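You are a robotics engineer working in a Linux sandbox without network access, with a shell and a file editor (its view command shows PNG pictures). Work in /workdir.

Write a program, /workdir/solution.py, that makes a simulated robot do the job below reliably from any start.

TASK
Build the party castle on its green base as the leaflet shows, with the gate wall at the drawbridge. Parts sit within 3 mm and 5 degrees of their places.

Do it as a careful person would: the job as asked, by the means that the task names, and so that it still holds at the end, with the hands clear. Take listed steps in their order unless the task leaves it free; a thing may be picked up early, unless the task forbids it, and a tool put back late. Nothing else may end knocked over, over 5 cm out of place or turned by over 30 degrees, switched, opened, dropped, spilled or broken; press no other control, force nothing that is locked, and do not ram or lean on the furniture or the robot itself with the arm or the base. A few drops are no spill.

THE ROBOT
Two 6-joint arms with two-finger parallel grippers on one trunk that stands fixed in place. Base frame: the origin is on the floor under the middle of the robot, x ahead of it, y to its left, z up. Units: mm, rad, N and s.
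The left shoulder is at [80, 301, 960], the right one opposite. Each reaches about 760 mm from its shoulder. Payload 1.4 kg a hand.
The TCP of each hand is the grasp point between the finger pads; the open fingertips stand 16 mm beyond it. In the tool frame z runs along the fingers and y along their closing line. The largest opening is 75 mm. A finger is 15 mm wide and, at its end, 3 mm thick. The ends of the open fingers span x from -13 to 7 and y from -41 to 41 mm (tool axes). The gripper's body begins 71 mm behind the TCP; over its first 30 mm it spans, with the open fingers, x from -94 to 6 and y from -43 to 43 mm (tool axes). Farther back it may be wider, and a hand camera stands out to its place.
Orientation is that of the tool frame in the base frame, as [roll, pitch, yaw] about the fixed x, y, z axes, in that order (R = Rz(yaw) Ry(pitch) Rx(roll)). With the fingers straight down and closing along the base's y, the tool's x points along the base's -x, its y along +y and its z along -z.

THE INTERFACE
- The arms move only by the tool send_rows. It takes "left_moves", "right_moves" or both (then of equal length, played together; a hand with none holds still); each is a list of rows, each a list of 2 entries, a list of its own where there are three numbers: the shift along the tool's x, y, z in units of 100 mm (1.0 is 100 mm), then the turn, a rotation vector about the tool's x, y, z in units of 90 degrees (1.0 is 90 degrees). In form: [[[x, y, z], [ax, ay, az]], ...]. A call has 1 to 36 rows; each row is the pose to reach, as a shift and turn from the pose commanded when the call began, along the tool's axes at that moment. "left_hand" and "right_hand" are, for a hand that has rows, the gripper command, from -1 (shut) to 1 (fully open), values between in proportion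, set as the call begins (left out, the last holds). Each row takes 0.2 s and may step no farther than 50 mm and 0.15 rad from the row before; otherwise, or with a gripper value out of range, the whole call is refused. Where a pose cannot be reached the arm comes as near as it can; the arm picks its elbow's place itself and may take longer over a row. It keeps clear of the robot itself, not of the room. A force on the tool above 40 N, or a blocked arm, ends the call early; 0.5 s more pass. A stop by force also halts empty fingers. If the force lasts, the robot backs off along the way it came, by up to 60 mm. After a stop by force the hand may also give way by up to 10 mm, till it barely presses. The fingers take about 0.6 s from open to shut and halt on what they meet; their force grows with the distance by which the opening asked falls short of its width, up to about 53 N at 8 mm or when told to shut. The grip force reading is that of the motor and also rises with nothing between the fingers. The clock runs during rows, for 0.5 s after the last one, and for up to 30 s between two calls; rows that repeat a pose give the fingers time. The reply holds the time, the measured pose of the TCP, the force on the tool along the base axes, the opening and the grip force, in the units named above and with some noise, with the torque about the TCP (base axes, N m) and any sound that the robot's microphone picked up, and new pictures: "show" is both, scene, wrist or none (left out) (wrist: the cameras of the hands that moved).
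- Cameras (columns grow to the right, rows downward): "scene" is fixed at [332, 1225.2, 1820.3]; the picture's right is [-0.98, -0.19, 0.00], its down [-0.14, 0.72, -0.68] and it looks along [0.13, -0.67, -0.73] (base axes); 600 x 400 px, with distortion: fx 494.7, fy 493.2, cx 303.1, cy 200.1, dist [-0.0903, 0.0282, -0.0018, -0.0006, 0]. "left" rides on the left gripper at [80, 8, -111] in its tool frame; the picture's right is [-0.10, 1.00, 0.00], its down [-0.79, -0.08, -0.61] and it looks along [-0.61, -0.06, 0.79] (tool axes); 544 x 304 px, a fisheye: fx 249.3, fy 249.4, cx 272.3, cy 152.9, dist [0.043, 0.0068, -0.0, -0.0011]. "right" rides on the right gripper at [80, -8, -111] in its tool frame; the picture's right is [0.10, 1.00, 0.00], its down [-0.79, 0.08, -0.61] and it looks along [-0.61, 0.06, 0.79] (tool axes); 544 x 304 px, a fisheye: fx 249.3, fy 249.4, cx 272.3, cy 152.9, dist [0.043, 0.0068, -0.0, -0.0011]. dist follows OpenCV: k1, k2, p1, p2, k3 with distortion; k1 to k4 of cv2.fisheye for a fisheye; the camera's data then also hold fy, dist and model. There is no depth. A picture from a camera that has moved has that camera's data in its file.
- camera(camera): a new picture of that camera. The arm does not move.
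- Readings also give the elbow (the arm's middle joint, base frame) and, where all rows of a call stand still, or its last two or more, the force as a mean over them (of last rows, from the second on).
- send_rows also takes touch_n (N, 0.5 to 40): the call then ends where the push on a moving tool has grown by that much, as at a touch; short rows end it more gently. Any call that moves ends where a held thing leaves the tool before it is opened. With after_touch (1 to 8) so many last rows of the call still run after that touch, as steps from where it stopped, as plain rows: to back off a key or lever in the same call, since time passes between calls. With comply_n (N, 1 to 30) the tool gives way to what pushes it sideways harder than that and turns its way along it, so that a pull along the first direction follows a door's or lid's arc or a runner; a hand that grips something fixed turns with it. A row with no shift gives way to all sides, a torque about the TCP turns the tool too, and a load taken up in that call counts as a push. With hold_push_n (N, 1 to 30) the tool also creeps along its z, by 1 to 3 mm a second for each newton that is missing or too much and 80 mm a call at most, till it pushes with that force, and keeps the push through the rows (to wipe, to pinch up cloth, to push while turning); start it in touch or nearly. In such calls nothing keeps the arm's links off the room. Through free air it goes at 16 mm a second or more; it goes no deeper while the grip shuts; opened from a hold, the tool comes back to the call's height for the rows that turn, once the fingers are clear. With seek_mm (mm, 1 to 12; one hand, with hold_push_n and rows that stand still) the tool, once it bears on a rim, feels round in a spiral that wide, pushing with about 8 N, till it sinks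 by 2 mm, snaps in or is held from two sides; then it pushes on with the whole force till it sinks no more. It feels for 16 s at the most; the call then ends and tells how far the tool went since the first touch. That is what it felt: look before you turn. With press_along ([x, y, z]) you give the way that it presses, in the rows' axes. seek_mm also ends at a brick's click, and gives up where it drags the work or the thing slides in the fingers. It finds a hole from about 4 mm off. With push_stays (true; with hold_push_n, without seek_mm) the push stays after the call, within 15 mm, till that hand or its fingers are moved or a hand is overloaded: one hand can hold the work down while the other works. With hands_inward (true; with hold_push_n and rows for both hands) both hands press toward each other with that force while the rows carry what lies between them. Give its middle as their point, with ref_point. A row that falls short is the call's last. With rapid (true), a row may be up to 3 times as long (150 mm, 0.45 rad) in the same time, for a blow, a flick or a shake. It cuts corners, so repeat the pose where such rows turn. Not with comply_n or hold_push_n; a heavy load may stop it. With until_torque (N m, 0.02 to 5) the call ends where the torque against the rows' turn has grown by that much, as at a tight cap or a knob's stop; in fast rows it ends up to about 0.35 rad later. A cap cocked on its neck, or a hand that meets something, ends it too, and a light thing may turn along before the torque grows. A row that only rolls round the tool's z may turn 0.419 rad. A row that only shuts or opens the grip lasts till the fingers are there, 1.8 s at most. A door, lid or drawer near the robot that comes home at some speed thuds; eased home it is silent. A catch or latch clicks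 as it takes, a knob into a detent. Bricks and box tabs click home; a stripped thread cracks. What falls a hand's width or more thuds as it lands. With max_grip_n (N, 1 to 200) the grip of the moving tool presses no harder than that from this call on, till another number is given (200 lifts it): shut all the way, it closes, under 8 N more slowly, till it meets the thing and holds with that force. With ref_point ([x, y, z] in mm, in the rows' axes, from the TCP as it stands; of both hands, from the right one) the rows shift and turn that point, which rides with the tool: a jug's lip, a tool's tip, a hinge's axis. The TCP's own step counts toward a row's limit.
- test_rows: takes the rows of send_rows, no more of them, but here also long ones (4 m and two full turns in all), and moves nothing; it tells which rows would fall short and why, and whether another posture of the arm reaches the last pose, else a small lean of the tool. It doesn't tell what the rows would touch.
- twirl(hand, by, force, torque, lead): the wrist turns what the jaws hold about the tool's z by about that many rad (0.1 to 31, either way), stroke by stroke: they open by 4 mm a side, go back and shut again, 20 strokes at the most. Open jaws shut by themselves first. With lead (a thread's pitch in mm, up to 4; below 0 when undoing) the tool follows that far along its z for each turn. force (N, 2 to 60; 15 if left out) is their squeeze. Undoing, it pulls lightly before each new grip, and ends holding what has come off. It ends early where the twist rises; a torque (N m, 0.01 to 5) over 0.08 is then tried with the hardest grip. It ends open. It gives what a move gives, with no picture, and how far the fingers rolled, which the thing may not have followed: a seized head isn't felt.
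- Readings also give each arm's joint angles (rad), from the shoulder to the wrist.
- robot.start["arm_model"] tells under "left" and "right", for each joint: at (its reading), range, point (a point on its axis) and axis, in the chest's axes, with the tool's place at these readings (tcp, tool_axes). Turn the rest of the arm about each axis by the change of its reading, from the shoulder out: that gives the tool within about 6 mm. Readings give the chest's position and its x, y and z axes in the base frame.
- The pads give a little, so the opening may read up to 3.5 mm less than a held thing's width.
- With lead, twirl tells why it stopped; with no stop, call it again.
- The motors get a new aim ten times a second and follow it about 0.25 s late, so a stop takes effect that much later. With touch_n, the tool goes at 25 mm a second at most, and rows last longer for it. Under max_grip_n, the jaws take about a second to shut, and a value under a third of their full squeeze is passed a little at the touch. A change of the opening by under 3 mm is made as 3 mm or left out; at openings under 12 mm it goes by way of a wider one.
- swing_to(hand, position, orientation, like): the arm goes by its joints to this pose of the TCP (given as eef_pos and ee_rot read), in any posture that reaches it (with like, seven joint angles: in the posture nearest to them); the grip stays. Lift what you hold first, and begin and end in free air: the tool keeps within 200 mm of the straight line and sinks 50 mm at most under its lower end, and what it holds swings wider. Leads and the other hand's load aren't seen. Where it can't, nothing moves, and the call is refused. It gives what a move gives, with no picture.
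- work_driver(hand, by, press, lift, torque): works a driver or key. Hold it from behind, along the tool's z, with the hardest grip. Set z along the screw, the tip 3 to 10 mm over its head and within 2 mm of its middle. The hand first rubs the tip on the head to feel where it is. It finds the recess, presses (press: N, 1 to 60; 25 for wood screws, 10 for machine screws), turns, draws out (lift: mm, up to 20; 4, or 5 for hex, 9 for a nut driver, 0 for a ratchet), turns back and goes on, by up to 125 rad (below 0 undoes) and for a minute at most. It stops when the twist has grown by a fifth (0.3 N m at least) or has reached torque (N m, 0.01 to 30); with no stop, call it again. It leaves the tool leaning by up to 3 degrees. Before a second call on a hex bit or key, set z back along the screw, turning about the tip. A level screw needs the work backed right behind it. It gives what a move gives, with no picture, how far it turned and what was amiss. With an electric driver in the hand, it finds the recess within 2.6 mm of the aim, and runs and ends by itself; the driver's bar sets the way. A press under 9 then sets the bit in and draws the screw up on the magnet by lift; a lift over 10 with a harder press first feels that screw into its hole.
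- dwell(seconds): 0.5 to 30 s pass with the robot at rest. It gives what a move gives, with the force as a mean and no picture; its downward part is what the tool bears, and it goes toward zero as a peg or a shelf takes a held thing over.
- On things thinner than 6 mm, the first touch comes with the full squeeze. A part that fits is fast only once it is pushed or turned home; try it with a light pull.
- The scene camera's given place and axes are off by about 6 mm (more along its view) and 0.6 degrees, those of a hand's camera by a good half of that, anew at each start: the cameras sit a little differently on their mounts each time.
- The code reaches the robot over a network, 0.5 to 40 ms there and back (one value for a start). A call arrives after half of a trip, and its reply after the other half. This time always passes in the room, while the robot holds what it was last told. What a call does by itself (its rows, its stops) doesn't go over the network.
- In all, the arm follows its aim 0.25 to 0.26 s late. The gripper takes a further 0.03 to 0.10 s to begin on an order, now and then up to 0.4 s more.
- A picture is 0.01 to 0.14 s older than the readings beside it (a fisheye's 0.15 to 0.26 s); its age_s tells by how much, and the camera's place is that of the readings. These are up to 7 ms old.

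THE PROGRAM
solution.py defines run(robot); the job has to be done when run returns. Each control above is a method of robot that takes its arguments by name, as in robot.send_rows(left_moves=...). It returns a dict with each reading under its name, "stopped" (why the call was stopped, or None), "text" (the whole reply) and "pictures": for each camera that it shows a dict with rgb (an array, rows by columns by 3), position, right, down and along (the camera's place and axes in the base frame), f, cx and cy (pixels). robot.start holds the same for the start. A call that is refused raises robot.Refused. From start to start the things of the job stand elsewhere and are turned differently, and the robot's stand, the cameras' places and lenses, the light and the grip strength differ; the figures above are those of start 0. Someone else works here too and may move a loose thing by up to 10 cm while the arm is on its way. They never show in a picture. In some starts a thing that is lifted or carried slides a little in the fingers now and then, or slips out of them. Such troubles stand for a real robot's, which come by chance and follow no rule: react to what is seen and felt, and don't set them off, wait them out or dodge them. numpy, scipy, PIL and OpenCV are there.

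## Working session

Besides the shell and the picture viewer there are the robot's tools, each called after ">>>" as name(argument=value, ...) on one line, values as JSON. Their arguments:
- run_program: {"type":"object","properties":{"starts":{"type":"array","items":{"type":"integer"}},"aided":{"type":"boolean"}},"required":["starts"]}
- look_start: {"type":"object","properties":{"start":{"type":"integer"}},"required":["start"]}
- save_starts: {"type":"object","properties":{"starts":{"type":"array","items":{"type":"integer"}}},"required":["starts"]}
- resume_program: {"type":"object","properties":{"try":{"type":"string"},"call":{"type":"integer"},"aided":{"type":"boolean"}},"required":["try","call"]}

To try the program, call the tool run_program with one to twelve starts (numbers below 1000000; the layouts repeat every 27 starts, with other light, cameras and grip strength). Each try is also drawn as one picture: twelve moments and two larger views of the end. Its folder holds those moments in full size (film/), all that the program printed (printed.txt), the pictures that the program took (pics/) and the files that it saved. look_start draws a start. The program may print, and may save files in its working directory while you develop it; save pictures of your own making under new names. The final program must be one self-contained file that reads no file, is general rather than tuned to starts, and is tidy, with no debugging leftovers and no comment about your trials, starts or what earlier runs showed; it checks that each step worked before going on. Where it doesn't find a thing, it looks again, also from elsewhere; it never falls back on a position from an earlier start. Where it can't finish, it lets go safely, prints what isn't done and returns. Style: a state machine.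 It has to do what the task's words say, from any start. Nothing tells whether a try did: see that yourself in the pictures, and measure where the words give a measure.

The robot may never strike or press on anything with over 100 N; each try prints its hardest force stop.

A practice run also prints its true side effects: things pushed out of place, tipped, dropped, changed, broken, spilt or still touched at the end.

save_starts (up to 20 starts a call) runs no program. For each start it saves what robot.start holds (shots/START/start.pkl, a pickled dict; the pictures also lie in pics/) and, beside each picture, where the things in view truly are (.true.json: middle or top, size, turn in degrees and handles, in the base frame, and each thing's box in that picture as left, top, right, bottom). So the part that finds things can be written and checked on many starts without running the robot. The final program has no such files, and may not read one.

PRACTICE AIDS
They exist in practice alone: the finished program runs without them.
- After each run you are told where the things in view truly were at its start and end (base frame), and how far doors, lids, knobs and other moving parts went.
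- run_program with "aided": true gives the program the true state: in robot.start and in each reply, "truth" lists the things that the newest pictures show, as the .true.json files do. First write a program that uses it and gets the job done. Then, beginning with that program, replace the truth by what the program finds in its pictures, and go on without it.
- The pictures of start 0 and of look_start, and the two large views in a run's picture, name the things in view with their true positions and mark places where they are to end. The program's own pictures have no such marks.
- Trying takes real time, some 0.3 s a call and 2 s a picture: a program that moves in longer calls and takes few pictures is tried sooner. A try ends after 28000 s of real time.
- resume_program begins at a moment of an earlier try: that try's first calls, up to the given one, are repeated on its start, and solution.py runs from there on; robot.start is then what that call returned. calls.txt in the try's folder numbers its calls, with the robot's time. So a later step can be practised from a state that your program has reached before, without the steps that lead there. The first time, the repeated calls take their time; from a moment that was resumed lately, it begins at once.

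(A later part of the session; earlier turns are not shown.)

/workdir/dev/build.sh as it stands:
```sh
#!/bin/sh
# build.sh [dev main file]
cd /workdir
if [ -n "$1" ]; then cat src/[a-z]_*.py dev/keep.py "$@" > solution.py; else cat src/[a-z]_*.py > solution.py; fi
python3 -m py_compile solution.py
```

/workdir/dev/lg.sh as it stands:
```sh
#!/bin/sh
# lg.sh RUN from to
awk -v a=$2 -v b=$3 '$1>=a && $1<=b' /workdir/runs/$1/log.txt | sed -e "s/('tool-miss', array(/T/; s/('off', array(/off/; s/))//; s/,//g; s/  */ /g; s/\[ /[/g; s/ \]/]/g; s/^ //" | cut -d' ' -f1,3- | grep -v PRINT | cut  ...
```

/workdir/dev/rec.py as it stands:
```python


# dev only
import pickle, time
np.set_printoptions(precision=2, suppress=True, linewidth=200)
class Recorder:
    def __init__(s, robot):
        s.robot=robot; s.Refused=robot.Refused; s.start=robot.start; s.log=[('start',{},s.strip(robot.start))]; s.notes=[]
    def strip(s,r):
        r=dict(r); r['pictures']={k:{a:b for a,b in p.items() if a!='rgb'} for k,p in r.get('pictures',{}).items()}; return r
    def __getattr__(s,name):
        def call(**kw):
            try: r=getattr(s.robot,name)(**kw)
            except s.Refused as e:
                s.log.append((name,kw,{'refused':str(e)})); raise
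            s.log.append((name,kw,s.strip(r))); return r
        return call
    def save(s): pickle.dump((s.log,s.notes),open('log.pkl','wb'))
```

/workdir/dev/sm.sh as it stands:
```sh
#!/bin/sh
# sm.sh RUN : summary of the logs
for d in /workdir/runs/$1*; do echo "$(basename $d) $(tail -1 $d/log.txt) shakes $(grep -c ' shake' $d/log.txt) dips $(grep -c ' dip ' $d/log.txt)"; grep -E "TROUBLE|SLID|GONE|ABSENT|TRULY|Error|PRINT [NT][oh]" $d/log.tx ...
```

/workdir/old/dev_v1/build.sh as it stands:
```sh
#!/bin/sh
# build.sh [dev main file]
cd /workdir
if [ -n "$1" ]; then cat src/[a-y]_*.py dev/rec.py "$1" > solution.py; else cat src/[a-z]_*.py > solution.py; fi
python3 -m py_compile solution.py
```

```bash
cd /workdir; cat src/d_arm.py src/i_finding.py; cat dev/keep.py
```

```text
# ---------------------------------------------------------------- the arms' build

SIDES = {"left": 1, "right": -1}
SHOULDER_OUT, UPPER_ARM, FOREARM, ELBOW_BEND, WRIST_DROP = 20.0, 264.0, math.hypot(245, 60), math.atan2(60, 245), 74.0
WRIST_TO_TCP, MOTOR_OUT = np.array([44.0, 0.0, 166.3]), 68.0
LOWEST = np.array([-2.583, -1.536, 0.035, -1.536, 0.035, -2.059])
HIGHEST = np.array([3.019, 2.059, 3.054, 1.536, 3.107, 2.059])
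DOWN = np.diag([-1.0, 1.0, -1.0])
FULL_OPENING = 75.0


def turns(axis, angles):
    """Rotation matrices about a base axis (0, 1 or 2), one for each angle."""
    i, j = (axis + 1) % 3, (axis + 2) % 3
    matrices = np.zeros(np.shape(angles) + (3, 3))
    matrices[..., axis, axis] = 1
    matrices[..., i, i] = matrices[..., j, j] = np.cos(angles)
    matrices[..., j, i] = np.sin(angles)
    matrices[..., i, j] = -np.sin(angles)
    return matrices


def tool_axes(heading, tilt):
    """Fingers leaning out from straight down by `tilt`, toward `heading`."""
    return turns(2, heading) @ turns(1, -np.asarray(tilt)) @ DOWN


def hub(sign):
    return np.array([60.0, 300.0 * sign, 960.0])


def links(sign, joints):
    """The tool's pose and the places of shoulder, elbow, wrist pitch, wrist roll and its motor, for one or many postures."""
    q = np.moveaxis(np.asarray(joints, float), -1, 0)
    swing = turns(2, -sign * q[0])
    pitched = swing @ turns(1, q[1] + q[2] + q[3] - math.pi)
    shoulder = hub(sign) + SHOULDER_OUT * swing[..., 0]
    elbow = shoulder + UPPER_ARM * (swing @ turns(1, q[1]))[..., 2]
    pitch = elbow + FOREARM * (swing @ turns(1, q[1] + q[2] - ELBOW_BEND))[..., 2]
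    roll = pitch - WRIST_DROP * pitched[..., 2]
    tool = np.zeros(q.shape[1:] + (4, 4))
    tool[..., :3, :3] = pitched @ turns(0, sign * (q[4] - math.pi / 2)) @ turns(2, sign * q[5]) @ DOWN
    tool[..., :3, 3] = roll + tool[..., :3, :3] @ WRIST_TO_TCP
    tool[..., 3, 3] = 1
    return tool, np.stack([shoulder, elbow, pitch, roll, roll + MOTOR_OUT * pitched[..., 0]], -2)


def forward(sign, joints):
    return links(sign, joints)[0]


def backward(sign, tool):
    """The joint angles for one or many tool poses; NaN where the arm is too short."""
    axes = tool[..., :3, :3]
    roll = tool[..., :3, 3] - axes @ WRIST_TO_TCP - hub(sign)
    swing = np.arctan2(roll[..., 1], roll[..., 0])
    local = turns(2, -swing) @ axes @ DOWN
    pitch = np.arctan2(local[..., 0, 2], local[..., 2, 2])
    out = np.hypot(roll[..., 0], roll[..., 1]) - SHOULDER_OUT + WRIST_DROP * np.sin(pitch)
    up = roll[..., 2] + WRIST_DROP * np.cos(pitch)
    cosine = (out * out + up * up - UPPER_ARM ** 2 - FOREARM ** 2) / (2 * UPPER_ARM * FOREARM)
    bend = np.where(abs(cosine) < 1, np.arccos(np.clip(cosine, -1, 1)), np.nan)
    shoulder = np.arctan2(out, up) - np.arctan2(FOREARM * np.sin(bend), UPPER_ARM + FOREARM * np.cos(bend))
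    elbow = bend + ELBOW_BEND
    return np.stack([-sign * swing, shoulder, elbow, pitch + math.pi - shoulder - elbow,
                     sign * np.arcsin(np.clip(-local[..., 1, 2], -1, 1)) + math.pi / 2,
                     sign * np.arctan2(local[..., 1, 0], local[..., 1, 1])], -1)


def leeway(joints):
    """How far postures are from joint limits, a straight elbow and a locked wrist, in rad; negative if out of reach."""
    lowest = LOWEST + [0, 0, ELBOW_BEND + 0.15, 0, 0.2, 0]
    highest = HIGHEST - [0, 0, 0, 0, 0.2, 0]
    return np.nan_to_num(np.minimum(joints - lowest, highest - joints).min(-1), nan=-1.0)


def weight_torques(sign, joints):
    """Roughly the torque that the arm's own weight puts on each joint, in N m."""
    tool, places = links(sign, joints)
    shoulder, elbow, pitch, roll, _ = np.moveaxis(places, -2, 0)
    fingers, level = tool[..., :3, 2], turns(2, -sign * np.asarray(joints)[..., 0])[..., 1]
    masses = [(1.2, (shoulder + elbow) / 2), (0.8, (elbow + pitch) / 2), (0.45, (pitch + roll) / 2),
              (1.1, roll + 58 * fingers)]
    hinges = [(shoulder, level), (elbow, level), (pitch, level), (roll, sign * cross(level, unit(pitch - roll)))]
    torques = [sum(-9.81e-3 * mass * cross(axis, middle - place)[..., 2] for mass, middle in masses[i:])
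               for i, (place, axis) in enumerate(hinges)]
    return np.stack([0 * torques[0], *torques, 0 * torques[0]], -1)


def finger_solids(sign, opening):
    """One finger, from sections at its depths: (z, far edge's x, pad's recess, thickness)."""
    sections = [(16, -5.8, -0.2, 2.75), (-11.2, -29.7, 0.93, 7.5), (-30, -46.3, 1.7, 15.25), (-51, -65, 2.5, 23.9),
                (-72, -94, 2.5, 24.5)]
    rings = [[(x, sign * (opening / 2 + y), z) for x, y in ((6.15, recess), (6.15, thick), (far, recess), (far, recess + 1))]
             for z, far, recess, thick in sections]
    heel = [(x, sign * (opening / 2 + y), z) for x in (6.15, -48) for y in (2.5, 24) for z in (-54, -72)]
    return [Solid(rings[0] + rings[1], "black"), Solid(rings[1] + rings[2], "black"),
            Solid(rings[2] + rings[3]), Solid(rings[3] + rings[4] + heel)]


@functools.lru_cache(maxsize=None)
def hand_shape(opening):
    """The gripper in its tool frame, open by so many (whole) mm."""
    rails = box((-94, 6), (-43, 43), (-101, -73))
    rack = box((-10, 6), (-41, 41), (-76, -62))
    return Shape([*finger_solids(1, opening), *finger_solids(-1, opening), rails, rack], spacing=2.0)


@functools.lru_cache(maxsize=None)
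def wrist_shape(sign):
    """What lies behind the gripper, in its tool frame: the motor housing, and the camera on its stick."""
    housing = Solid(np.add(circle(32, -101, 8) + circle(32, -196, 8), (-44, 0, 0)))
    camera = box((67, 93), (8 * sign - 13, 8 * sign + 13), (-128, -100))
    return Shape([housing, camera, box((-10, 70), (8 * sign - 7, 8 * sign + 7), (-130, -103))])


@functools.lru_cache(maxsize=None)
def limb_shape(length, radius):
    return Shape([turned([(radius / 2, -radius), (radius, -radius / 3), (radius, length + radius / 3),
                          (radius / 2, length + radius)], 8)])


def limb(start, end, radius):
    """A body round the line between two joints."""
    way = unit(end - start)
    return Body(frame(start, rotation(unit(cross(Z, way) + 1e-9 * X) * math.acos(way[2]))), limb_shape(round(norm(end - start)), radius))


# ---------------------------------------------------------------- finding things


class Thing(Body):
    """A part of the castle, or a fixture."""

    def __init__(self, kind, pose):
        super().__init__(pose, SHAPES[kind])
        self.kind = kind


def paint_of(view, paint):
    return likeness(view.image, PAINT_TABLE[PAINT_NAMES.index(paint)])


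def agreement(sightings, body, limit=1.0):
    """How many of a body's edge points are found where they should be, and what share of those in view that is."""
    own = [sighting for sighting in sightings if sighting.body is body]
    count = sum(sighting.agreeing(limit) for sighting in own)
    return count, count / max(1, sum(len(sighting.points) for sighting in own))


def shown(sightings, bodies):
    """Whether bodies are found where they should be; None if too little of them is in view to tell."""
    own = [sighting for sighting in sightings if sighting.body in bodies]
    count, total = sum(sighting.agreeing() for sighting in own), sum(len(sighting.points) for sighting in own)
    return True if count >= max(22, 0.42 * total) else False if count < 0.3 * total - 14 else None


def spot_base(view):
    """The base's pose, flat on the table, from one picture that shows nearly all of it; or None."""
    mask = cv2.morphologyEx((paint_of(view, "green") > 0.5).astype(np.uint8), cv2.MORPH_OPEN, np.ones((3, 3)))
    _, labels, sizes, _ = cv2.connectedComponentsWithStats(cv2.dilate(mask, np.ones((9, 9))))
    found = []
    for label in np.argsort(-sizes[1:, cv2.CC_STAT_AREA])[:3] + 1:
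        pixels = np.argwhere((labels == label) & (mask > 0))[:, ::-1]
        middle, sides, angle = cv2.minAreaRect(view.on_level(pixels, BASE_TOP - 3)[:, :2].astype(np.float32))
        if min(sides) < 150 or max(sides) > 300:
            continue
        for quarter in range(4):
            base = Thing("base", standing(*middle, BASE_TOP, (angle + 90 * quarter) * DEG))
            sightings, _ = fit([view], [base], [Belief(base, spread(25, [3, 3, 8]))], reaches=(20, 12, 8, 4, 2, 1.5))
            found.append((*agreement(sightings, base), base.pose))
    count, share, pose = max(found, key=lambda entry: entry[0], default=(0, 0, None))
    return standing(*pose[:2, 3], BASE_TOP, yaw_of(pose)) if count > 100 and share > 0.55 else None


def locate(thing, views, others, weight, reaches=(10, 6, 3, 1.5)):
    """Fits one thing to the nearest pictures that show it; returns its agreement with them."""
    probes = apply(thing.pose, LOOKS[thing.kind].corners)
    near = sorted(views, key=lambda view: norm(view.pose[:3, 3] - thing.centre))
    shown = [copy.copy(view) for view in itertools.islice((view for view in near if view.shows(probes).mean() > 0.4), 7)]
    beliefs = [Belief(thing, weight)] + [Belief(view, spread(0.7, 0.15)) for view in shown]
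    sightings = fit(shown, [thing], beliefs, others, reaches)[0]
    count, share = agreement(sightings, thing)
    return count - 0.7 * max((sighting.agreeing() for sighting in sightings), default=0), share


# How each kind is picked out: its paint, the corners of a convex patch of that, and the ways that it may rest,
# each as its lean, the heights over the table and the turns to try.
Look = collections.namedtuple("Look", "paint corners rests")
WALL_RESTS = [(0, (9,), range(0, 180, 12)), (90, (4, 20), range(0, 360, 20))]
ROOF_RESTS = [(0, (0, 9, 18), (0,)), (15, (0,), range(0, 360, 45)), (116, (4, 18), range(0, 360, 30))]
FLAG_RESTS = [(0, (7,), range(0, 360, 15)), (90, (4, 18), range(0, 360, 20)), (-90, (4, 18), range(0, 360, 20))]
LOOKS = {
    "base": Look("green", rectangle((-105, 105), (-110, 110)), []),
    "tower": Look("cream", box((-22, 22), (-22, 22), (0, TOWER_HEIGHT)).corners, []),
    "wall": Look("grey", box((-WALL_HALF, WALL_HALF), (-3, 3), (0, WALL_HEIGHT - 4)).corners, WALL_RESTS),
    "gate": Look("pink", box((-WALL_HALF, WALL_HALF), (-3, 3), (0, GATE_HEIGHT - 4)).corners, WALL_RESTS),
    "blue roof": Look("blue", SHAPES["blue roof"].corners[::4], ROOF_RESTS),
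    "purple roof": Look("purple", SHAPES["purple roof"].corners[::4], ROOF_RESTS),
    "flag": Look("yellow", SHAPES["flag"].solids[1].corners, FLAG_RESTS),
    "rack": Look("board", rectangle((-139, 139), (-134, 134), BOARD_HEIGHT), []),
    "stand": Look("board", rectangle((-139, 139), (-134, 134), BOARD_HEIGHT), []),
    "leaflet": Look("green", apply(PAGE, PAGE_PATCHES[0]), [(0, (0,), range(-40, 41, 5))]),
}
HOLDERS = {"rack": (("wall", "gate"), RACK_PLACES), "stand": (("flag",), STAND_PLACES)}
FIXTURES = ("leaflet", *HOLDERS)
COMPASS = np.array(circle(1, 0, 12))[:, :2]
WINDOW_SPOTS = np.array([apply(turn(Z, quarter * math.pi / 2), (side * WINDOW_MIDDLE, -TOWER_HALF, np.mean(WINDOW_HEIGHTS)))
                         for quarter in range(4) for side in (-1, 1)])


def placed_at(poses, points):
    return np.asarray(points, float) @ poses[:, :3, :3].transpose(0, 2, 1) + poses[:, None, :3, 3]


def read_off(view, values, pixels):
    """A map's values at pixels, and which of those the picture shows."""
    columns, rows = np.moveaxis(np.clip(np.round(pixels), 0, view.size - 1).astype(int), -1, 0)
    return values[rows, columns], view.contains(pixels) & view.open_pixels[rows, columns]


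def filling(views, maps, poses, corners):
    """How well the paint in the pictures fills the outline of a convex patch at each pose, and ends there."""
    places = placed_at(poses, corners)
    total, count = np.zeros(len(poses)), np.zeros(len(poses))
    outward = np.vstack([COMPASS, unit(COMPASS + np.roll(COMPASS, 1, 0))])
    for view, values in zip(views, maps):
        near = np.flatnonzero(view.shows(places.mean(1)) & (norm(places.mean(1) - view.pose[:3, 3]) < 600))
        pixels = view.project(places[near])
        rim = np.take_along_axis(pixels, (pixels @ COMPASS.T).argmax(1)[..., None], 1)
        rim = np.hstack([rim, (rim + np.roll(rim, 1, 1)) / 2])
        inside, seen = read_off(view, values, 0.75 * rim + 0.25 * rim.mean(1, keepdims=True))
        outside = read_off(view, values, rim + 4 * outward)[0]
        total[near] += (inside * (1 - 0.7 * outside) * seen).mean(1)
        count[near] += seen.mean(1)
    return total / (count + 1)


def blobs(view, values, least, most):
    """The middles of the patches in a map that have between so many pixels."""
    _, _, sizes, middles = cv2.connectedComponentsWithStats(((values > 0.5) & view.open_pixels).astype(np.uint8))
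    return middles[1:][(sizes[1:, cv2.CC_STAT_AREA] >= least) & (sizes[1:, cv2.CC_STAT_AREA] <= most)]


def resting(kind, lean):
    """The pose of a thing that is tipped about its x axis by so many degrees and rests on the level z = 0."""
    pose = turn(X, lean * DEG)
    return shifted(pose, -Z * apply(pose, SHAPES[kind].corners)[:, 2].min())


def blob_guesses(kind, views, maps):
    """Poses that put the middle of a thing's paint on the middle of a patch, for each way that it may rest."""
    rests = np.reshape([standing(0, 0, TABLE + height, yaw * DEG) @ resting(kind, lean)
                        for lean, heights, yaws in LOOKS[kind].rests for height in heights for yaw in yaws], (-1, 4, 4))
    middles = placed_at(rests, LOOKS[kind].corners).mean(1)
    for view, values in zip(views, maps):
        for pixel in blobs(view, values, 15 if kind == "flag" else 150, 30000):
            poses = rests.copy()
            poses[:, :3, 3] += view.on_level(pixel, middles[:, 2]) - middles
            yield from poses


def window_map(view):
    """Where a picture has small patches that are more purple than the cream round them."""
    logs = np.log(view.image + 4)
    blue = cv2.GaussianBlur(logs[..., 2] - logs[..., 1], (0, 0), 0.8)
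    peaks = cv2.morphologyEx(blue, cv2.MORPH_TOPHAT, np.ones((15, 15)))
    return ramp(peaks, 0.2, 0.12) * ramp(blue, 0.03, 0.1) * (logs[..., 0] > logs[..., 1] + 0.03)


def tower_guesses(views, maps):
    """Poses of a tower, upright, leaning or lying, whose upper face has its windows on two patches."""
    middle = WINDOW_SPOTS[:2].mean(0)
    for view, values in zip(views, maps):
        pixels = blobs(view, values, 5, 700)
        for lean in (0, 25, 55, 78, 90, 105):
            rest = shifted(resting("tower", -lean), Z * (TABLE + 4))
            places = view.on_level(pixels, apply(rest, middle)[2])
            gaps = places[:, None] - places
            for i, j in np.argwhere(abs(norm(gaps) - 2 * WINDOW_MIDDLE) < 4.5):
                pose = turn(Z, math.atan2(gaps[i, j, 1], gaps[i, j, 0])) @ rest
                pose = shifted(pose, (places[i] + places[j]) / 2 - apply(pose, middle))
                if apply(inverse(pose), view.pose[:3, 3])[1] < -2 * TOWER_HALF:
                    yield pose


def holder_guesses(kind, known):
    """Poses of a part in each place of its holder, or of a holder round each of its parts."""
    for holder, (kinds, places) in HOLDERS.items():
        for thing, place in itertools.product(known, places):
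            if thing.kind == holder and kind in kinds:
                yield thing.pose @ place
            elif thing.kind in kinds and kind == holder:
                for pose in (thing.pose @ turn(Z, half) @ inverse(place) for half in (0, math.pi)):
                    yield standing(*pose[:2, 3], TABLE, yaw_of(pose))


def guesses(kind, views, known):
    """Likely poses of a thing of this kind, the likeliest first."""
    maps = [paint_of(view, LOOKS[kind].paint) for view in views]
    windows = [window_map(view) for view in views] if kind == "tower" else []
    held = list(holder_guesses(kind, known))
    poses = np.reshape([*held, *blob_guesses(kind, views, maps), *tower_guesses(views, windows)], (-1, 4, 4))
    favour = 0.3 * (np.arange(len(poses)) < len(held))
    kept = (abs(poses[:, 0, 3] - 510) < 390) & (abs(poses[:, 1, 3] - 100) < 700)
    poses = poses[kept]
    scores = filling(views, maps, poses, LOOKS[kind].corners) + favour[kept]
    if windows:
        hits, seen = zip(*(read_off(view, cv2.dilate(values, np.ones((5, 5))), view.project(placed_at(poses, WINDOW_SPOTS)))
                           for view, values in zip(views, windows)))
        scores += (np.array(hits) * seen).sum((0, 2)) / (np.sum(seen, (0, 2)) + 8)
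    order = np.argsort(-scores)
    return poses[order[scores[order] > 0.15]]


def overlap(thing, other):
    """Whether two things would be in the same place; boards only count among themselves."""
    if (thing.kind in HOLDERS) != (other.kind in HOLDERS):
        return False
    cores = [apply(body.pose, 0.7 * body.shape.edges[::8, :3] + 0.3 * body.shape.centre) for body in (thing, other)]
    near = 6 if thing.kind == other.kind else -4
    return min(thing.distance(cores[1]).min(), other.distance(cores[0]).min()) < near


def search(kind, count, views, known):
    """Up to so many things of a kind that the pictures show besides the known ones."""
    found, tried = [], []
    weight = spread([10, 10, 0.5], [0.1, 0.1, 6]) if kind in FIXTURES else spread(8, 10)
    for pose in guesses(kind, views, known):
        thing, corners = Thing(kind, pose), apply(pose, LOOKS[kind].corners)
        if any(norm(corners[:, None] - earlier).min(1).max() < 9 for earlier in tried):
            continue
        if any(overlap(thing, other) for other in known) or sum(overlap(thing, entry[2]) for entry in found) >= 3:
            continue
        tried.append(corners)
        points, share = locate(thing, views, known, weight)
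        if points > 30 and share > 0.45 and not any(overlap(thing, other) for other in known):
            found.append((points * share ** 2, share, thing))
        best = []
        for _, share, thing in sorted(found, key=lambda entry: -entry[0]):
            if len(best) < count and not any(overlap(thing, other) for _, other in best):
                best.append((share, thing))
        if len(tried) >= 6 + 7 * count or sum(share > 0.8 for share, _ in best) == count:
            break
    return [thing for _, thing in best] if tried else []


# dev only
import pickle, time, os, glob, io, sys, traceback
np.set_printoptions(precision=2, suppress=True, linewidth=220)
G_=globals()
def fmt(d): return np.round(d*[1,1,1,1/DEG,1/DEG,1/DEG],1)
class Recorder:
    def __init__(s, robot, first=0):
        s.robot=robot; s.Refused=robot.Refused; s.start=robot.start; s.calls=first; s.pics={'left':0,'right':0}; s.clock=0; s.log=[]
    truth=None; watch=staticmethod(lambda t:0)
    def __getattr__(s,name):
        def call(**kw):
            s.calls+=1
            r=getattr(s.robot,name)(**kw); s.clock=r.get('clock',s.clock); s.last=r
            if r.get('truth') is not None and name=='camera': s.truth=r['truth']; s.watch(r['truth'])
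            for h,p in r.get('pictures',{}).items(): s.pics[h]+=1; p['number']=s.calls
            return r
        return call
class Keeper(pickle.Pickler):
    def persistent_id(s,o):
        if isinstance(o,type) and G_.get(o.__name__) is o and o.__module__==Recorder.__module__: return ('class',o.__name__)
        if isinstance(o,Recorder): return ('robot',)
        if isinstance(o,Slot): return ('slot',o.name)
        if o is s.refused: return ('refused',)
        if isinstance(o,Shape):
            for k,v in SHAPES.items():
                if v is o: return ('shape',k)
            if hasattr(o,'made'): return ('made',)+o.made
        if isinstance(o,np.ndarray) and o.shape==(304,544,3):
            return ('image',str(o.dtype),cv2.imencode('.jpg',np.clip(o,0,255).astype(np.uint8),[1,97,cv2.IMWRITE_JPEG_SAMPLING_FACTOR,cv2.IMWRITE_JPEG_SAMPLING_FACTOR_444])[1].tobytes())
class Taker(pickle.Unpickler):
    robot=None
    def persistent_load(s,p):
        if p[0]=='class': return G_[p[1]]
        if p[0]=='robot': return s.robot
        if p[0]=='slot': return [x for st in STEPS for x in st if x.name==p[1]][0]
        if p[0]=='refused': return getattr(s.robot,'Refused',KeyError)
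        if p[0]=='shape': return SHAPES[p[1]]
        if p[0]=='made': return G_[p[1]](*p[2])
        if p[0]=='image': return cv2.imdecode(np.frombuffer(p[2],np.uint8),1).astype(p[1])
def _mark(name):
    f=G_[name]
    def g(*a): o=f(*a); o.made=(name,a); return o
    G_[name]=g
for _n in('hand_shape','wrist_shape','limb_shape'): _mark(_n)
def keep(o,path):
    with open(path,'wb') as f: k=Keeper(f); k.refused=getattr(o,'refused',k); k.dump(o)
def take(path,robot=None):
    with open(path,'rb') as f: t=Taker(f); t.robot=robot; return t.load()
def overlay(v,sightings=(),sc=2,lim=1.0,box=None):
    im=cv2.resize(np.clip(v.image,0,255).astype(np.uint8),None,fx=sc,fy=sc,interpolation=cv2.INTER_CUBIC); P=[]
    for s in sightings:
        if s.view is not v or not len(s.points): continue
        uv=(v.project(apply(s.body.pose,s.points))+.5)*sc-.5; m=np.full(len(uv),np.nan); m[s.found]=s.misses()[0]; P.append(uv)
        for u,e in zip(uv,m):
            c=(255,0,0) if np.isnan(e) else (255,255,0) if abs(e)>lim else (0,255,255)
            x,y=int(round(u[0])),int(round(u[1])); im[max(y,0):max(y+1+(sc>2),0),max(x,0):max(x+1+(sc>2),0)]=c
    if box and P:
        c=(P[0].min(0)+P[0].max(0))/2; im=cv2.getRectSubPix(im,(box,box),(int(c[0]),int(c[1])))
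    return im[::-1,::-1].copy()
def sheet(ims,cols,out='/workdir/viz/a.png',labels=None):
    H=max(i.shape[0] for i in ims);W=max(i.shape[1] for i in ims)
    ims=[cv2.copyMakeBorder(i,0,H-i.shape[0],0,W-i.shape[1],0) for i in ims]
    for k,i in enumerate(ims): cv2.putText(i,str(labels[k] if labels else k),(3,14),0,.5,(255,255,0),1)
    while len(ims)%cols: ims.append(np.zeros_like(ims[0]))
    cv2.imwrite(out,np.vstack([np.hstack(ims[i:i+cols]) for i in range(0,len(ims),cols)])[:,:,::-1])
```

```bash
cd /workdir; for i in $(seq 1 55); do [ -f /tmp/bash_jobs.1000/f07dc3901bed/rc ] && break; sleep 10; done; cat /tmp/bash_jobs.1000/f07dc3901bed/stdout | tail -32 | cut -c1-150; tail -5 /tmp/bash_jobs.1000/f07dc3901bed/stderr; cat dev/options.txt; dev/build.sh dev/m_run.py
```

```text
0 T[L>L] WL14d32 FR7s16 FL22s16t20 61s
1 WL6s4 WR11d32 WR11s12d8 FL6l6 FR7s16 FL25s24t-40 60s
2 FL2s24 89s
3 WR8d16 85s
4 WL6d8 WR17d40l3 FR7s16 FL8s16l6 58s
5 WR3s4 WL5s4 WR20d62l6 FR7s16 FL8s16l6 60s
6 TL13s20 T[->LR] WR3s4 WL18s20d16 FR4s32 FL3s32 FL4s40 60s
7 WR5s4 WL7d16 FR5s24 FL5s8 FL5l3 64s
8 T[L>LR] 76s
9 FL2s16 FL5l3 FL24s8t-40 FL25s32t20 70s
10 WL6d8 FL10l6 FL22s8t-20 62s
11 FL8s16l6 FL2s16 FL22s16t20 68s
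12 TL9s10 FL4s8 FL6s8l6 87s
13 FL1s8 FR3s32 FL4s24 82s
14 T[->LR] WL6d8 FR3s16 FL2s24 FL4s16 FR5s24 64s
15 TL7s20 76s
16 FL3s8 FL6s8l6 94s
17 TL5s12 T[L>L] WL15d40l3 WR15s20d8 FL11s8l6 FL4s40 FL23s16t20 55s
18 WL8s4d16 WR10s16 WR18s4d32 FL3s24 61s
19 WR6d16 FL6s16l3 FL1s8 FL8s16l6 73s
20 TL10s20 69s
21 TL17s12 WL7d16 FR2s8 FL5l6 66s
22 WR5s4 WL15s4d40l3 FR7s16 FL22s16t20 51s
23  68s
24 WR6d16 55s
25 T[->LR] WR5s8 WL7s4d8 WR11d32 FR3s24 FL5l3 FL25s24t40 49s
parts=99 troubles=6 views=1
```

>>> run_program(starts=[29,30,31,32,34,39], aided=true)

```text
start 29: the program ran to its end; ended at 1014 s after 634 calls; force stops 0; side effects: none; picture: runs/029_start29/film.png
truly, at the start (base frame, mm): castle base middle [379.0, 66.0, 739.0], turned -167.0 degrees; castle tower middle [398.0, 470.0, 794.0], turned 98.0 degrees; castle wall middle [412.0, -201.0, 770.0], turned -87.0 degrees; tower roof middle [260.0, 456.0, 766.0], turned 92.0 degrees; castle flag middle [287.0, 263.0, 769.0], turned -90.0 degrees; castle tower middle [447.0, 370.0, 794.0], turned -128.0 degrees; castle wall middle [288.0, -208.0, 770.0], turned -87.0 degrees; tower roof middle [224.0, -200.0, 763.0], turned 97.0 degrees; castle flag middle [349.0, 263.0, 769.0], turned -90.0 degrees; castle tower middle [568.0, 514.0, 785.0], turned 75.0 degrees; castle wall middle [474.0, -198.0, 770.0], turned -87.0 degrees; tower roof middle [329.0, -354.0, 766.0], turned 102.0 degrees; castle flag middle [411.0, 263.0, 769.0], turned -90.0 degrees; castle tower middle [326.0, 553.0, 785.0], turned -63.0 degrees; gate wall middle [350.0, -205.0, 778.0], turned -87.0 degrees; tower roof middle [226.0, 262.0, 763.0], turned -55.0 degrees
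truly, at the end (base frame, mm): castle base middle [379.0, 66.0, 739.0], turned -167.0 degrees; castle tower middle [328.0, -23.0, 795.0], turned 13.0 degrees; castle wall middle [311.0, 46.0, 779.0], turned -77.0 degrees; tower roof middle [260.0, 456.0, 766.0], turned 92.0 degrees; castle flag middle [287.0, 263.0, 769.0], turned -90.0 degrees; castle tower middle [432.0, 145.0, 795.0], turned -167.0 degrees; castle wall middle [449.0, 76.0, 779.0], turned -77.0 degrees; tower roof middle [223.0, -200.0, 763.0], turned 97.0 degrees; castle flag middle [349.0, 263.0, 769.0], turned -90.0 degrees; castle tower middle [296.0, 114.0, 795.0], turned 12.0 degrees; castle wall middle [395.0, -7.0, 779.0], turned -168.0 degrees; tower roof middle [329.0, -354.0, 766.0], turned 102.0 degrees; castle flag middle [411.0, 263.0, 769.0], turned -90.0 degrees; castle tower middle [464.0, 8.0, 795.0], turned -166.0 degrees; gate wall middle [364.0, 129.0, 787.0], turned -168.0 degrees; tower roof middle [226.0, 262.0, 763.0], turned -55.0 degrees
7 placed

start 30: the program ran to its end; ended at 1177 s after 793 calls; force stops 0; side effects: none; picture: runs/029_start30/film.png
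truly, at the start (base frame, mm): castle base middle [426.0, 105.0, 739.0], turned -8.0 degrees; castle tower middle [458.0, 508.0, 794.0], turned 86.0 degrees; castle wall middle [459.0, -173.0, 770.0], turned -93.0 degrees; tower roof middle [335.0, 500.0, 766.0], turned -90.0 degrees; castle flag middle [337.0, 313.0, 769.0], turned -90.0 degrees; castle tower middle [483.0, 413.0, 794.0], turned -44.0 degrees; castle wall middle [336.0, -168.0, 770.0], turned -93.0 degrees; tower roof middle [337.0, -278.0, 766.0], turned 167.0 degrees; castle flag middle [399.0, 313.0, 769.0], turned -90.0 degrees; castle tower middle [569.0, 500.0, 794.0], turned -76.0 degrees; castle wall middle [521.0, -176.0, 770.0], turned -93.0 degrees; tower roof middle [434.0, -336.0, 766.0], turned -11.0 degrees; castle flag middle [461.0, 313.0, 769.0], turned -90.0 degrees; castle tower middle [369.0, 650.0, 785.0], turned 77.0 degrees; gate wall middle [398.0, -171.0, 778.0], turned -93.0 degrees; tower roof middle [274.0, 338.0, 763.0], turned 165.0 degrees
truly, at the end (base frame, mm): castle base middle [426.0, 105.0, 739.0], turned -8.0 degrees; castle tower middle [487.0, 31.0, 795.0], turned 83.0 degrees; castle wall middle [357.0, 119.0, 779.0], turned -97.0 degrees; tower roof middle [486.0, 31.0, 867.0], turned -129.0 degrees; castle flag middle [364.0, 47.0, 904.0], turned -9.0 degrees; castle tower middle [348.0, 49.0, 795.0], turned -8.0 degrees; castle wall middle [435.0, 179.0, 779.0], turned -7.0 degrees; tower roof middle [505.0, 169.0, 867.0], turned -127.0 degrees; castle flag middle [382.0, 187.0, 904.0], turned -4.0 degrees; castle tower middle [505.0, 169.0, 795.0], turned -98.0 degrees; castle wall middle [496.0, 101.0, 779.0], turned -98.0 degrees; tower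 roof middle [348.0, 49.0, 867.0], turned 10.0 degrees; castle flag middle [503.0, 29.0, 904.0], turned -7.0 degrees; castle tower middle [366.0, 188.0, 795.0], turned 83.0 degrees; gate wall middle [417.0, 40.0, 787.0], turned 173.0 degrees; tower roof middle [366.0, 188.0, 867.0], turned -98.0 degrees
16 placed

start 31: the program ran to its end; ended at 1309 s after 839 calls; force stops 0; side effects: none; picture: runs/029_start31/film.png
truly, at the start (base frame, mm): castle base middle [500.0, 50.0, 739.0], turned -90.0 degrees; castle tower middle [575.0, 619.0, 785.0], turned -45.0 degrees; castle wall middle [503.0, -216.0, 770.0], turned -93.0 degrees; tower roof middle [406.0, 455.0, 766.0], turned 14.0 degrees; castle flag middle [387.0, 263.0, 769.0], turned -90.0 degrees; castle tower middle [485.0, 365.0, 794.0], turned -94.0 degrees; castle wall middle [379.0, -208.0, 770.0], turned -93.0 degrees; tower roof middle [371.0, -309.0, 766.0], turned -118.0 degrees; castle flag middle [449.0, 263.0, 769.0], turned -90.0 degrees; castle tower middle [547.0, 536.0, 785.0], turned 173.0 degrees; castle wall middle [565.0, -219.0, 770.0], turned -93.0 degrees; tower roof middle [667.0, -401.0, 757.0], turned 125.0 degrees; castle flag middle [511.0, 263.0, 769.0], turned -90.0 degrees; castle tower middle [584.0, 356.0, 794.0], turned 78.0 degrees; gate wall middle [441.0, -212.0, 778.0], turned -93.0 degrees; tower roof middle [329.0, 357.0, 764.0], turned 171.0 degrees
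truly, at the end (base frame, mm): castle base middle [500.0, 50.0, 739.0], turned -90.0 degrees; castle tower middle [575.0, -20.0, 795.0], turned -90.0 degrees; castle wall middle [575.0, 51.0, 779.0], turned -89.0 degrees; tower roof middle [575.0, 120.0, 867.0], turned 29.0 degrees; castle flag middle [576.0, -37.0, 904.0], turned -84.0 degrees; castle tower middle [435.0, 120.0, 795.0], turned -180.0 degrees; castle wall middle [504.0, 120.0, 779.0], turned 0.0 degrees; tower roof middle [434.0, 120.0, 867.0], turned -15.0 degrees; castle flag middle [435.0, 103.0, 904.0], turned -87.0 degrees; castle tower middle [575.0, 120.0, 795.0], turned 180.0 degrees; castle wall middle [504.0, -20.0, 779.0], turned -180.0 degrees; tower roof middle [575.0, -20.0, 867.0], turned -166.0 degrees; castle flag middle [435.0, -37.0, 904.0], turned -89.0 degrees; castle tower middle [435.0, -20.0, 795.0], turned 0.0 degrees; gate wall middle [435.0, 51.0, 787.0], turned -90.0 degrees; tower roof middle [434.0, -19.0, 867.0], turned -143.0 degrees
16 placed

start 32: the program ran to its end; ended at 1542 s after 1128 calls; force stops 0; side effects: castle wall1 is still touched; picture: runs/029_start32/film.png
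truly, at the start (base frame, mm): castle base middle [500.0, 50.0, 739.0], turned -90.0 degrees; castle tower middle [597.0, 359.0, 794.0], turned 127.0 degrees; castle wall middle [501.0, -186.0, 770.0], turned -78.0 degrees; tower roof middle [377.0, 525.0, 761.0], turned -91.0 degrees; castle flag middle [387.0, 263.0, 769.0], turned -90.0 degrees; castle tower middle [443.0, 357.0, 794.0], turned 7.0 degrees; castle wall middle [380.0, -212.0, 770.0], turned -78.0 degrees; tower roof middle [336.0, -333.0, 762.0], turned -35.0 degrees; castle flag middle [449.0, 263.0, 769.0], turned -90.0 degrees; castle tower middle [662.0, 504.0, 785.0], turned -7.0 degrees; castle wall middle [562.0, -172.0, 770.0], turned -78.0 degrees; tower roof middle [486.0, -365.0, 766.0], turned -103.0 degrees; castle flag middle [511.0, 263.0, 769.0], turned -90.0 degrees; castle tower middle [533.0, 598.0, 785.0], turned 107.0 degrees; gate wall middle [441.0, -199.0, 778.0], turned -78.0 degrees; tower roof middle [343.0, 198.0, 757.0], turned -172.0 degrees
truly, at the end (base frame, mm): castle base middle [501.0, 49.0, 739.0], turned -90.0 degrees; castle tower middle [576.0, 119.0, 795.0], turned 89.0 degrees; castle wall middle [505.0, 119.0, 779.0], turned 180.0 degrees; tower roof middle [377.0, 525.0, 761.0], turned -91.0 degrees; castle flag middle [387.0, 263.0, 769.0], turned -90.0 degrees; castle tower middle [436.0, 119.0, 795.0], turned 0.0 degrees; castle wall middle [577.0, 46.0, 876.0], turned -90.0 degrees; tower roof middle [335.0, -334.0, 762.0], turned -35.0 degrees; castle flag middle [449.0, 263.0, 769.0], turned -90.0 degrees; castle tower middle [575.0, -22.0, 800.0], turned -3.0 degrees; castle wall middle [504.0, -21.0, 779.0], turned 179.0 degrees; tower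 roof middle [486.0, -365.0, 766.0], turned -103.0 degrees; castle flag middle [511.0, 263.0, 769.0], turned -90.0 degrees; castle tower middle [435.0, -21.0, 795.0], turned 90.0 degrees; gate wall middle [440.0, -199.0, 778.0], turned -78.0 degrees; tower roof middle [343.0, 198.0, 757.0], turned -172.0 degrees
6 placed

start 34: the program ran to its end; ended at 1436 s after 944 calls; force stops 0; side effects: none; picture: runs/029_start34/film.png
truly, at the start (base frame, mm): castle base middle [489.0, 43.0, 739.0], turned -130.0 degrees; castle tower middle [569.0, 388.0, 794.0], turned -88.0 degrees; castle wall middle [522.0, -220.0, 770.0], turned -95.0 degrees; tower roof middle [590.0, 589.0, 757.0], turned -94.0 degrees; castle flag middle [387.0, 263.0, 769.0], turned -90.0 degrees; castle tower middle [485.0, 365.0, 794.0], turned -94.0 degrees; castle wall middle [399.0, -209.0, 770.0], turned -95.0 degrees; tower roof middle [420.0, -346.0, 766.0], turned -95.0 degrees; castle flag middle [449.0, 263.0, 769.0], turned -90.0 degrees; castle tower middle [456.0, 602.0, 785.0], turned 8.0 degrees; castle wall middle [584.0, -225.0, 770.0], turned -95.0 degrees; tower roof middle [530.0, -389.0, 766.0], turned -68.0 degrees; castle flag middle [511.0, 263.0, 769.0], turned -90.0 degrees; castle tower middle [678.0, 523.0, 785.0], turned -163.0 degrees; gate wall middle [461.0, -214.0, 778.0], turned -95.0 degrees; tower roof middle [325.0, 339.0, 763.0], turned -145.0 degrees
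truly, at the end (base frame, mm): castle base middle [489.0, 43.0, 739.0], turned -130.0 degrees; castle tower middle [484.0, 138.0, 795.0], turned -130.0 degrees; castle wall middle [448.0, -14.0, 779.0], turned 140.0 degrees; tower roof middle [592.0, 50.0, 867.0], turned -154.0 degrees; castle flag middle [580.0, 38.0, 904.0], turned -132.0 degrees; castle tower middle [395.0, 31.0, 795.0], turned 141.0 degrees; castle wall middle [537.0, 94.0, 779.0], turned -40.0 degrees; tower roof middle [503.0, -58.0, 867.0], turned -118.0 degrees; castle flag middle [493.0, -72.0, 904.0], turned -125.0 degrees; castle tower middle [502.0, -59.0, 795.0], turned -40.0 degrees; castle wall middle [548.0, -4.0, 779.0], turned -130.0 degrees; tower roof middle [483.0, 138.0, 867.0], turned 69.0 degrees; castle flag middle [382.0, 19.0, 904.0], turned -135.0 degrees; castle tower middle [592.0, 49.0, 795.0], turned 140.0 degrees; gate wall middle [439.0, 85.0, 787.0], turned -130.0 degrees; tower roof middle [394.0, 31.0, 867.0], turned 119.0 degrees
16 placed

start 39: the program ran to its end; ended at 1364 s after 862 calls; force stops 0; side effects: none; picture: runs/029_start39/film.png
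truly, at the start (base frame, mm): castle base middle [365.0, 21.0, 739.0], turned 73.0 degrees; castle tower middle [401.0, 442.0, 794.0], turned -77.0 degrees; castle wall middle [403.0, -243.0, 770.0], turned -90.0 degrees; tower roof middle [398.0, 589.0, 757.0], turned 30.0 degrees; castle flag middle [287.0, 213.0, 769.0], turned -90.0 degrees; castle tower middle [422.0, 315.0, 794.0], turned -15.0 degrees; castle wall middle [279.0, -242.0, 770.0], turned -90.0 degrees; tower roof middle [245.0, -346.0, 766.0], turned -111.0 degrees; castle flag middle [349.0, 213.0, 769.0], turned -90.0 degrees; castle tower middle [518.0, 520.0, 752.0], turned 155.0 degrees; castle wall middle [465.0, -243.0, 770.0], turned -90.0 degrees; tower roof middle [448.0, -481.0, 757.0], turned 36.0 degrees; castle flag middle [411.0, 213.0, 769.0], turned -90.0 degrees; castle tower middle [578.0, 388.0, 785.0], turned 113.0 degrees; gate wall middle [341.0, -243.0, 778.0], turned -90.0 degrees; tower roof middle [217.0, 366.0, 762.0], turned -107.0 degrees
truly, at the end (base frame, mm): castle base middle [365.0, 21.0, 739.0], turned 73.0 degrees; castle tower middle [313.0, 110.0, 795.0], turned 163.0 degrees; castle wall middle [292.0, 43.0, 779.0], turned -106.0 degrees; tower roof middle [272.0, -24.0, 867.0], turned -76.0 degrees; castle flag middle [451.0, 86.0, 904.0], turned 74.0 degrees; castle tower middle [407.0, -65.0, 795.0], turned -107.0 degrees; castle wall middle [380.0, 89.0, 779.0], turned 163.0 degrees; tower roof middle [406.0, -65.0, 867.0], turned 162.0 degrees; castle flag middle [318.0, 127.0, 904.0], turned 73.0 degrees; castle tower middle [273.0, -24.0, 795.0], turned -16.0 degrees; castle wall middle [339.0, -44.0, 779.0], turned 163.0 degrees; tower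 roof middle [313.0, 111.0, 867.0], turned -157.0 degrees; castle flag middle [411.0, -48.0, 904.0], turned 74.0 degrees; castle tower middle [448.0, 69.0, 795.0], turned -16.0 degrees; gate wall middle [427.0, 2.0, 787.0], turned -107.0 degrees; tower roof middle [447.0, 69.0, 867.0], turned -25.0 degrees
16 placed
```

```bash
cd /workdir; dev/sm.sh 029 170 14
```

```text
029_start29  634   1014 END placed 7 troubles 0 cpu 128 shakes 38 dips 11
 492 772 ABSENT back wall 0:54/0:38 [-0. -0. -0. 0. -0.1 -0.3] true [-1 4 0] L0 Y-0
 495 776 ABSENT back wall 0:58/0:0 [ 0. 0.1 -0. -0.1 0.1 0.1] true [-2 5 0] L0 Y-1
 498 781 ABSENT back wall 1:58/0:0 [ 0.1 0.1 0. -0.2 0.1 -0.3] true [-1 5 0] L0 Y-0
 501 785 ABSENT back wall 2:59/0:0 [-0.1 -0.1 -0. 0.1 -0.1 0. ] true [-1 6 0] L0 Y-1
 507 794 ABSENT back wall 0:58/0:0 [ 0. 0. 0. -0.1 0. 0.1] true [-1 5 0] L0 Y-1
 510 799 ABSENT back wall 3:60/0:0 [ 0.1 -0. 0. -0. 0.1 -1. ] true [-1 5 0] L0 Y0
 513 804 ABSENT back wall 0:58/0:0 [ 0.1 0.1 0. -0.2 0.1 -0. ] true [-1 5 0] L0 Y-0
 516 806 ABSENT back wall 1:64/0:0 [ 0. -0. 0. 0.1 0. -0.1] true [-1 5 0] L0 Y-0
 523 813 ABSENT back wall 3:66/0:3 [-0.2 -0.2 -0.1 0.2 -0.2 -0.8] true [-1 5 0] L0 Y0
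 539 856 ABSENT back wall 10:57/0:71/0:68/2:58 [-0.2 0.1 -0. -0.2 -0.1 -0.7] true [-1 5 0] L0 Y0
 634 1014 PRINT Not done: back wall, front left roof, front right roof, back right roof, back left roof, front left flag, front right flag, back right flag, back left fla
029_start30  793   1177 END placed 16 troubles 0 cpu 128 shakes 41 dips 16
 755 1108 SLID [ 6.4 -1. -3.6 0.3 -1.4 -0.4] 30:41/79:93 3.8 true [18 -1 0] L1 Y2
029_start31  839   1309 END placed 16 troubles 0 cpu 142 shakes 54 dips 16
 349 573 SLID [-1.4 0.2 -5.1 0.3 -0.3 0.1] 26:67/131:138 5.2 true [ 6 -9 0] L1 Y-0
 686 1039 ABSENT right wall 1:87/5:32 [-0. 0. -0. -0. -0. -0.2] true [ 4 -7 0] L0 Y-0
 689 1043 ABSENT right wall 9:88/0:32 [-0.2 0.2 -0.1 -0.2 -0.4 -0.5] true [ 4 -7 0] L0 Y0
 692 1048 ABSENT right wall 9:88/2:32 [-0.1 0.1 -0.1 -0.1 -0.2 -0.3] true [ 4 -6 0] L0 Y-0
 695 1050 ABSENT right wall 8:87/0:32 [ 0.1 0. -0. -0.1 0.1 0.1] true [ 3 -6 0] L0 Y-1
 698 1053 ABSENT right wall 13:81/1:30 [-0.1 -0.1 0. 0.1 -0.4 -1. ] true [ 4 -6 0] L0 Y0
 702 1058 ABSENT right wall 5:87/4:32 [-0.1 0.1 -0.1 -0.1 -0.1 0.3] true [ 4 -7 0] L0 Y-1
029_start32 1128   1542 END placed 6 troubles 7 cpu 155 shakes 150 dips 57
 126 259 SLID [-1.1 0.1 -5.3 -0. -0.7 -0.5] 170:210/158:166 43.7 true [-3 4 0] L2 Y0
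 353 589 SLID [ 0.6 0.1 -9.4 -0.1 -0.4 0.3] 67:69/106:128 5.4 true [-4 4 0] L1 Y0
 525 803 TROUBLE the back wall doesn't go in
 677 967 TROUBLE the back wall doesn't go in
 731 1038 TROUBLE the back wall doesn't go in
 845 1180 TROUBLE the back wall doesn't go in
 961 1320 TROUBLE the back wall sticks
 991 1363 TROUBLE the back wall doesn't go in
1128 1542 TROUBLE the back wall doesn't go in
029_start34  944   1436 END placed 16 troubles 1 cpu 151 shakes 65 dips 18
 288 471 TRULY MOVED link plug [ 768. -164. 738.]
 288 471 TRULY MOVED link lead [ 790. -297. 733.]
 308 505 TRULY MOVED link plug [812. 106. 738.]
 517 794 ABSENT left wall 10:87/0:0 [0.1 0. 0. 0. 0. 0.2] true [0 0 0] L0 Y-0
 520 798 ABSENT left wall 2:53/0:13 [ 0. 0. 0. -0.1 -0.1 0.3] true [0 0 0] L0 Y-0
 524 802 ABSENT left wall 6:78/0:18 [ 0.1 -0. 0. 0.1 0.1 0. ] true [0 0 0] L0 Y-0
 781 1194 SLID [ 3.2 4.3 1.3 2.8 -1.4 2.4] 50:53/72:90 4.1 true [ 98 -109 -58] L4 Y-4
 900 1356 TROUBLE the back right flag sticks
029_start39  862   1364 END placed 16 troubles 2 cpu 148 shakes 46 dips 16
 544 845 TRULY MOVED tower roof [359. 509. 757.]
 696 1081 TROUBLE right hand out of reach, approached as far as the arm can: row 30 (row 30: the arm would meet the robot's body; short by 43.0 mm and 0.087 rad)
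 702 1095 TROUBLE it found no way there; nothing moved
```

```bash
cd /workdir; cat dev/ov.py | head -30; dev/lg.sh 029_start29 486 545 150 | grep -v "miss\|shake" | head -50; ls runs/029_start29/pics | sed -n '1,3p'
```

```text
# ov.py RUN call [call...] [-c crop] : overlays of the fits made on the pictures of these calls
import sys,pickle,glob,cv2,numpy as np
a=sys.argv[1:]; crop=0; cols=2; sc=1.5
for k in('-c','-n','-s'):
    if k in a:
        i=a.index(k); v=float(a[i+1]); del a[i:i+2]
        if k=='-c': crop=int(v)
        elif k=='-n': cols=int(v)
        else: sc=v
r=glob.glob('/workdir/runs/'+a[0])[0]; F=pickle.load(open(r+'/fits.pkl','rb')); ims=[]
import os
pics=sorted((p for p in glob.glob(r+'/pics/*.png') if not os.path.basename(p).startswith('000_')),key=lambda p:int(os.path.basename(p).split('_')[0]))
calls=[int(l.split()[0]) for l in open(r+'/calls.txt') if l.split()[-1]=='camera']; M=dict(zip(calls[::-1],pics[::-1]))
for n in map(int,a[1:]):
    p=[M[n]] if n in M else []
    if not p: print('no picture',n); continue
    im=cv2.resize(cv2.imread(p[0]),None,fx=sc,fy=sc,interpolation=cv2.INTER_CUBIC); f=[x for x in F if x[1]==n]; c=np.array(im.shape[1::-1])/2
    if f:
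        P=f[-1][3]; c=(np.median(P[:,:2],0)+.5)*sc
        for u,v,e in P:
            x,y=int(round((u+.5)*sc-.5)),int(round((v+.5)*sc-.5)); im[max(y,0):max(y+1+(sc>2),0),max(x,0):max(x+1+(sc>2),0)]=(0,0,255) if np.isnan(e) else (0,255,255) if abs(e)>1 else (255,255,0)
    if crop: im=cv2.getRectSubPix(im,(crop,crop),(int(c[0]),int(c[1])))
    im=im[::-1,::-1].copy(); cv2.putText(im,f'{n} {f[-1][0] if f else ""}',(3,14),0,.5,(0,255,255),1); ims.append(im)
while len(ims)%cols: ims.append(0*ims[0])
cv2.imwrite('/workdir/viz/a.png',np.vstack([np.hstack(ims[i:i+cols]) for i in range(0,len(ims),cols)]))
486 grip 0 -> 5.4 F [-1.2 -0.5 -2.1]
486 CHOOSE
486 CARRY
487 POST_OBSERVER
490 LINE_UP
492 ABSENT back wall 0:54/0:38 [-0. -0. -0. 0. -0.1 -0.3] true [-1 4 0] L0 Y-0
492 castle base 40:61/122:136 [-0. -0.7 0.1] part 49:81/112:137 cam 0.3 1.4 true [-2 3 -1] L1 Y-0
495 ABSENT back wall 0:58/0:0 [0. 0.1 -0. -0.1 0.1 0.1] true [-2 5 0] L0 Y-1
495 castle base 43:55/120:129 [-0.1 -0.4 -0.1] part 65:79/116:137 cam 1.1 1.2 true [-1 4 0] L1 Y-0
498 ABSENT back wall 1:58/0:0 [0.1 0.1 0. -0.2 0.1 -0.3] true [-1 5 0] L0 Y-0
498 castle base 42:63/117:128 [-0.2 -0.2 -0.] part 60:83/112:137 cam 1.7 0.9 true [-2 4 -1] L2 Y0
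501 ABSENT back wall 2:59/0:0 [-0.1 -0.1 -0. 0.1 -0.1 0.] true [-1 6 0] L0 Y-1
501 castle base 41:55/117:128 [0.2 -0.4 -0.] part 62:80/118:138 cam 1.4 0.6 true [-1 4 0] L1 Y0
504 castle base 39:52/118:127 [-0.1 -0.1 0.] part 70:80/112:137 cam 1.4 0.9 true [-1 5 0] L1 Y0
507 ABSENT back wall 0:58/0:0 [0. 0. 0. -0.1 0. 0.1] true [-1 5 0] L0 Y-1
507 castle base 41:57/114:126 [-0.1 0.1 -0.] part 57:82/120:137 cam 1.2 0.5 true [-1 5 -1] L2 Y1
510 ABSENT back wall 3:60/0:0 [0.1 -0. 0. -0. 0.1 -1.] true [-1 5 0] L0 Y0
510 castle base 40:52/117:129 [-0.1 -0. 0.1] part 69:81/112:137 cam 1.5 0.5 true [-2 5 0] L1 Y0
513 ABSENT back wall 0:58/0:0 [0.1 0.1 0. -0.2 0.1 -0.] true [-1 5 0] L0 Y-0
513 castle base 43:55/120:127 [-0.1 0.1 -0.1] part 56:81/116:137 cam 1.0 0.4 true [-1 4 -1] L2 Y0
514 dip F [-2.9 -4.1 -0.2]
516 ABSENT back wall 1:64/0:0 [0. -0. 0. 0.1 0. -0.1] true [-1 5 0] L0 Y-0
516 castle base 41:50/117:127 [-0.2 -0. 0.1] part 56:73/107:128 cam 1.2 0.6 off [-0.6 0. 86.1 -0.4 -0.9 -179.5] true [-1 4 -1] L1 Y0
516 PUSH_HOME
519 castle base 12:12/119:124 [0.2 0.1 -0.1] part 0:0/14:50 cam 0.9 0.6 off [-0.6 0.6 1.4 0.1 -0.4 -179.6] true [-1 4 -1] L0 Y-0
520 grip 24.0 -> 24.4 F [1.8 3.8 1.3]
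521 CHECK_PLACE
523 ABSENT back wall 3:66/0:3 [-0.2 -0.2 -0.1 0.2 -0.2 -0.8] true [-1 5 0] L0 Y0
523 castle base 22:26/126:131 [-0. 0.2 0.2] part 41:41/59:81 cam 1.3 0.9 off [-0.7 -0.2 0.4 -0. 0.1 -0.5] true [-1 5 0] L0 Y-0
523 CHOOSE
523 INSPECT
539 seen None 136:160/111:137/121:150/116:136 true [-1 5 0] L0 Y0
539 seen front left tower 76:159/136:141/158:161/114:198 [0.2 -0.1 -0.1 -0.3 -0.3 -0.2] true [-2 5 0] L0 Y1
539 seen back right tower 268:317/73:84/137:185/118:224 [-0.1 0.4 0.1 -0.1 -0.2 0.3] true [0 4 0] L0 Y0
539 seen back left tower 56:106/149:229/10:31/11:11 [0.5 -0.3 -0.1 -0.2 0.1 0.7] true [-1 5 0] L0 Y1
539 seen front right tower 179:237/42:42/31:32/116:154 [0.1 0.2 0.1 -0.3 -0.3 -0.6] true [-1 5 0] L0 Y0
539 seen left wall 25:38/57:84/40:47/53:61 [0.5 -0.2 -0.1 0.2 -0.3 0.7] true [-1 5 0] L0 Y-0
539 ABSENT back wall 10:57/0:71/0:68/2:58 [-0.2 0.1 -0. -0.2 -0.1 -0.7] true [-1 5 0] L0 Y0
539 seen right wall 41:42/13:44/26:74/33:39 [-0.4 0.2 0.1 -0.2 -0.3 0.3] true [-1 5 0] L0 Y0
539 seen gate 35:44/79:83/46:71/41:77 [-0.5 0.3 0.3 0. -0.2 -0.5] true [-1 5 0] L0 Y-0
539 CHOOSE
539 TAKE_STOCK
000_left.json
000_left.png
000_right.json
```

```bash
cd /workdir; grep -n camera runs/029_start29/calls.txt | awk '{print $1}' | sed 's/.*://' | awk '$1>520 && $1<541' | tr '\n' ' '; python3 dev/ov.py 029_start29 $(grep camera runs/029_start29/calls.txt | awk '$1>523 && $1<541{print $1}') -s 1.5 -n 2
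```

```text
522 523 529 531 535 537 
```

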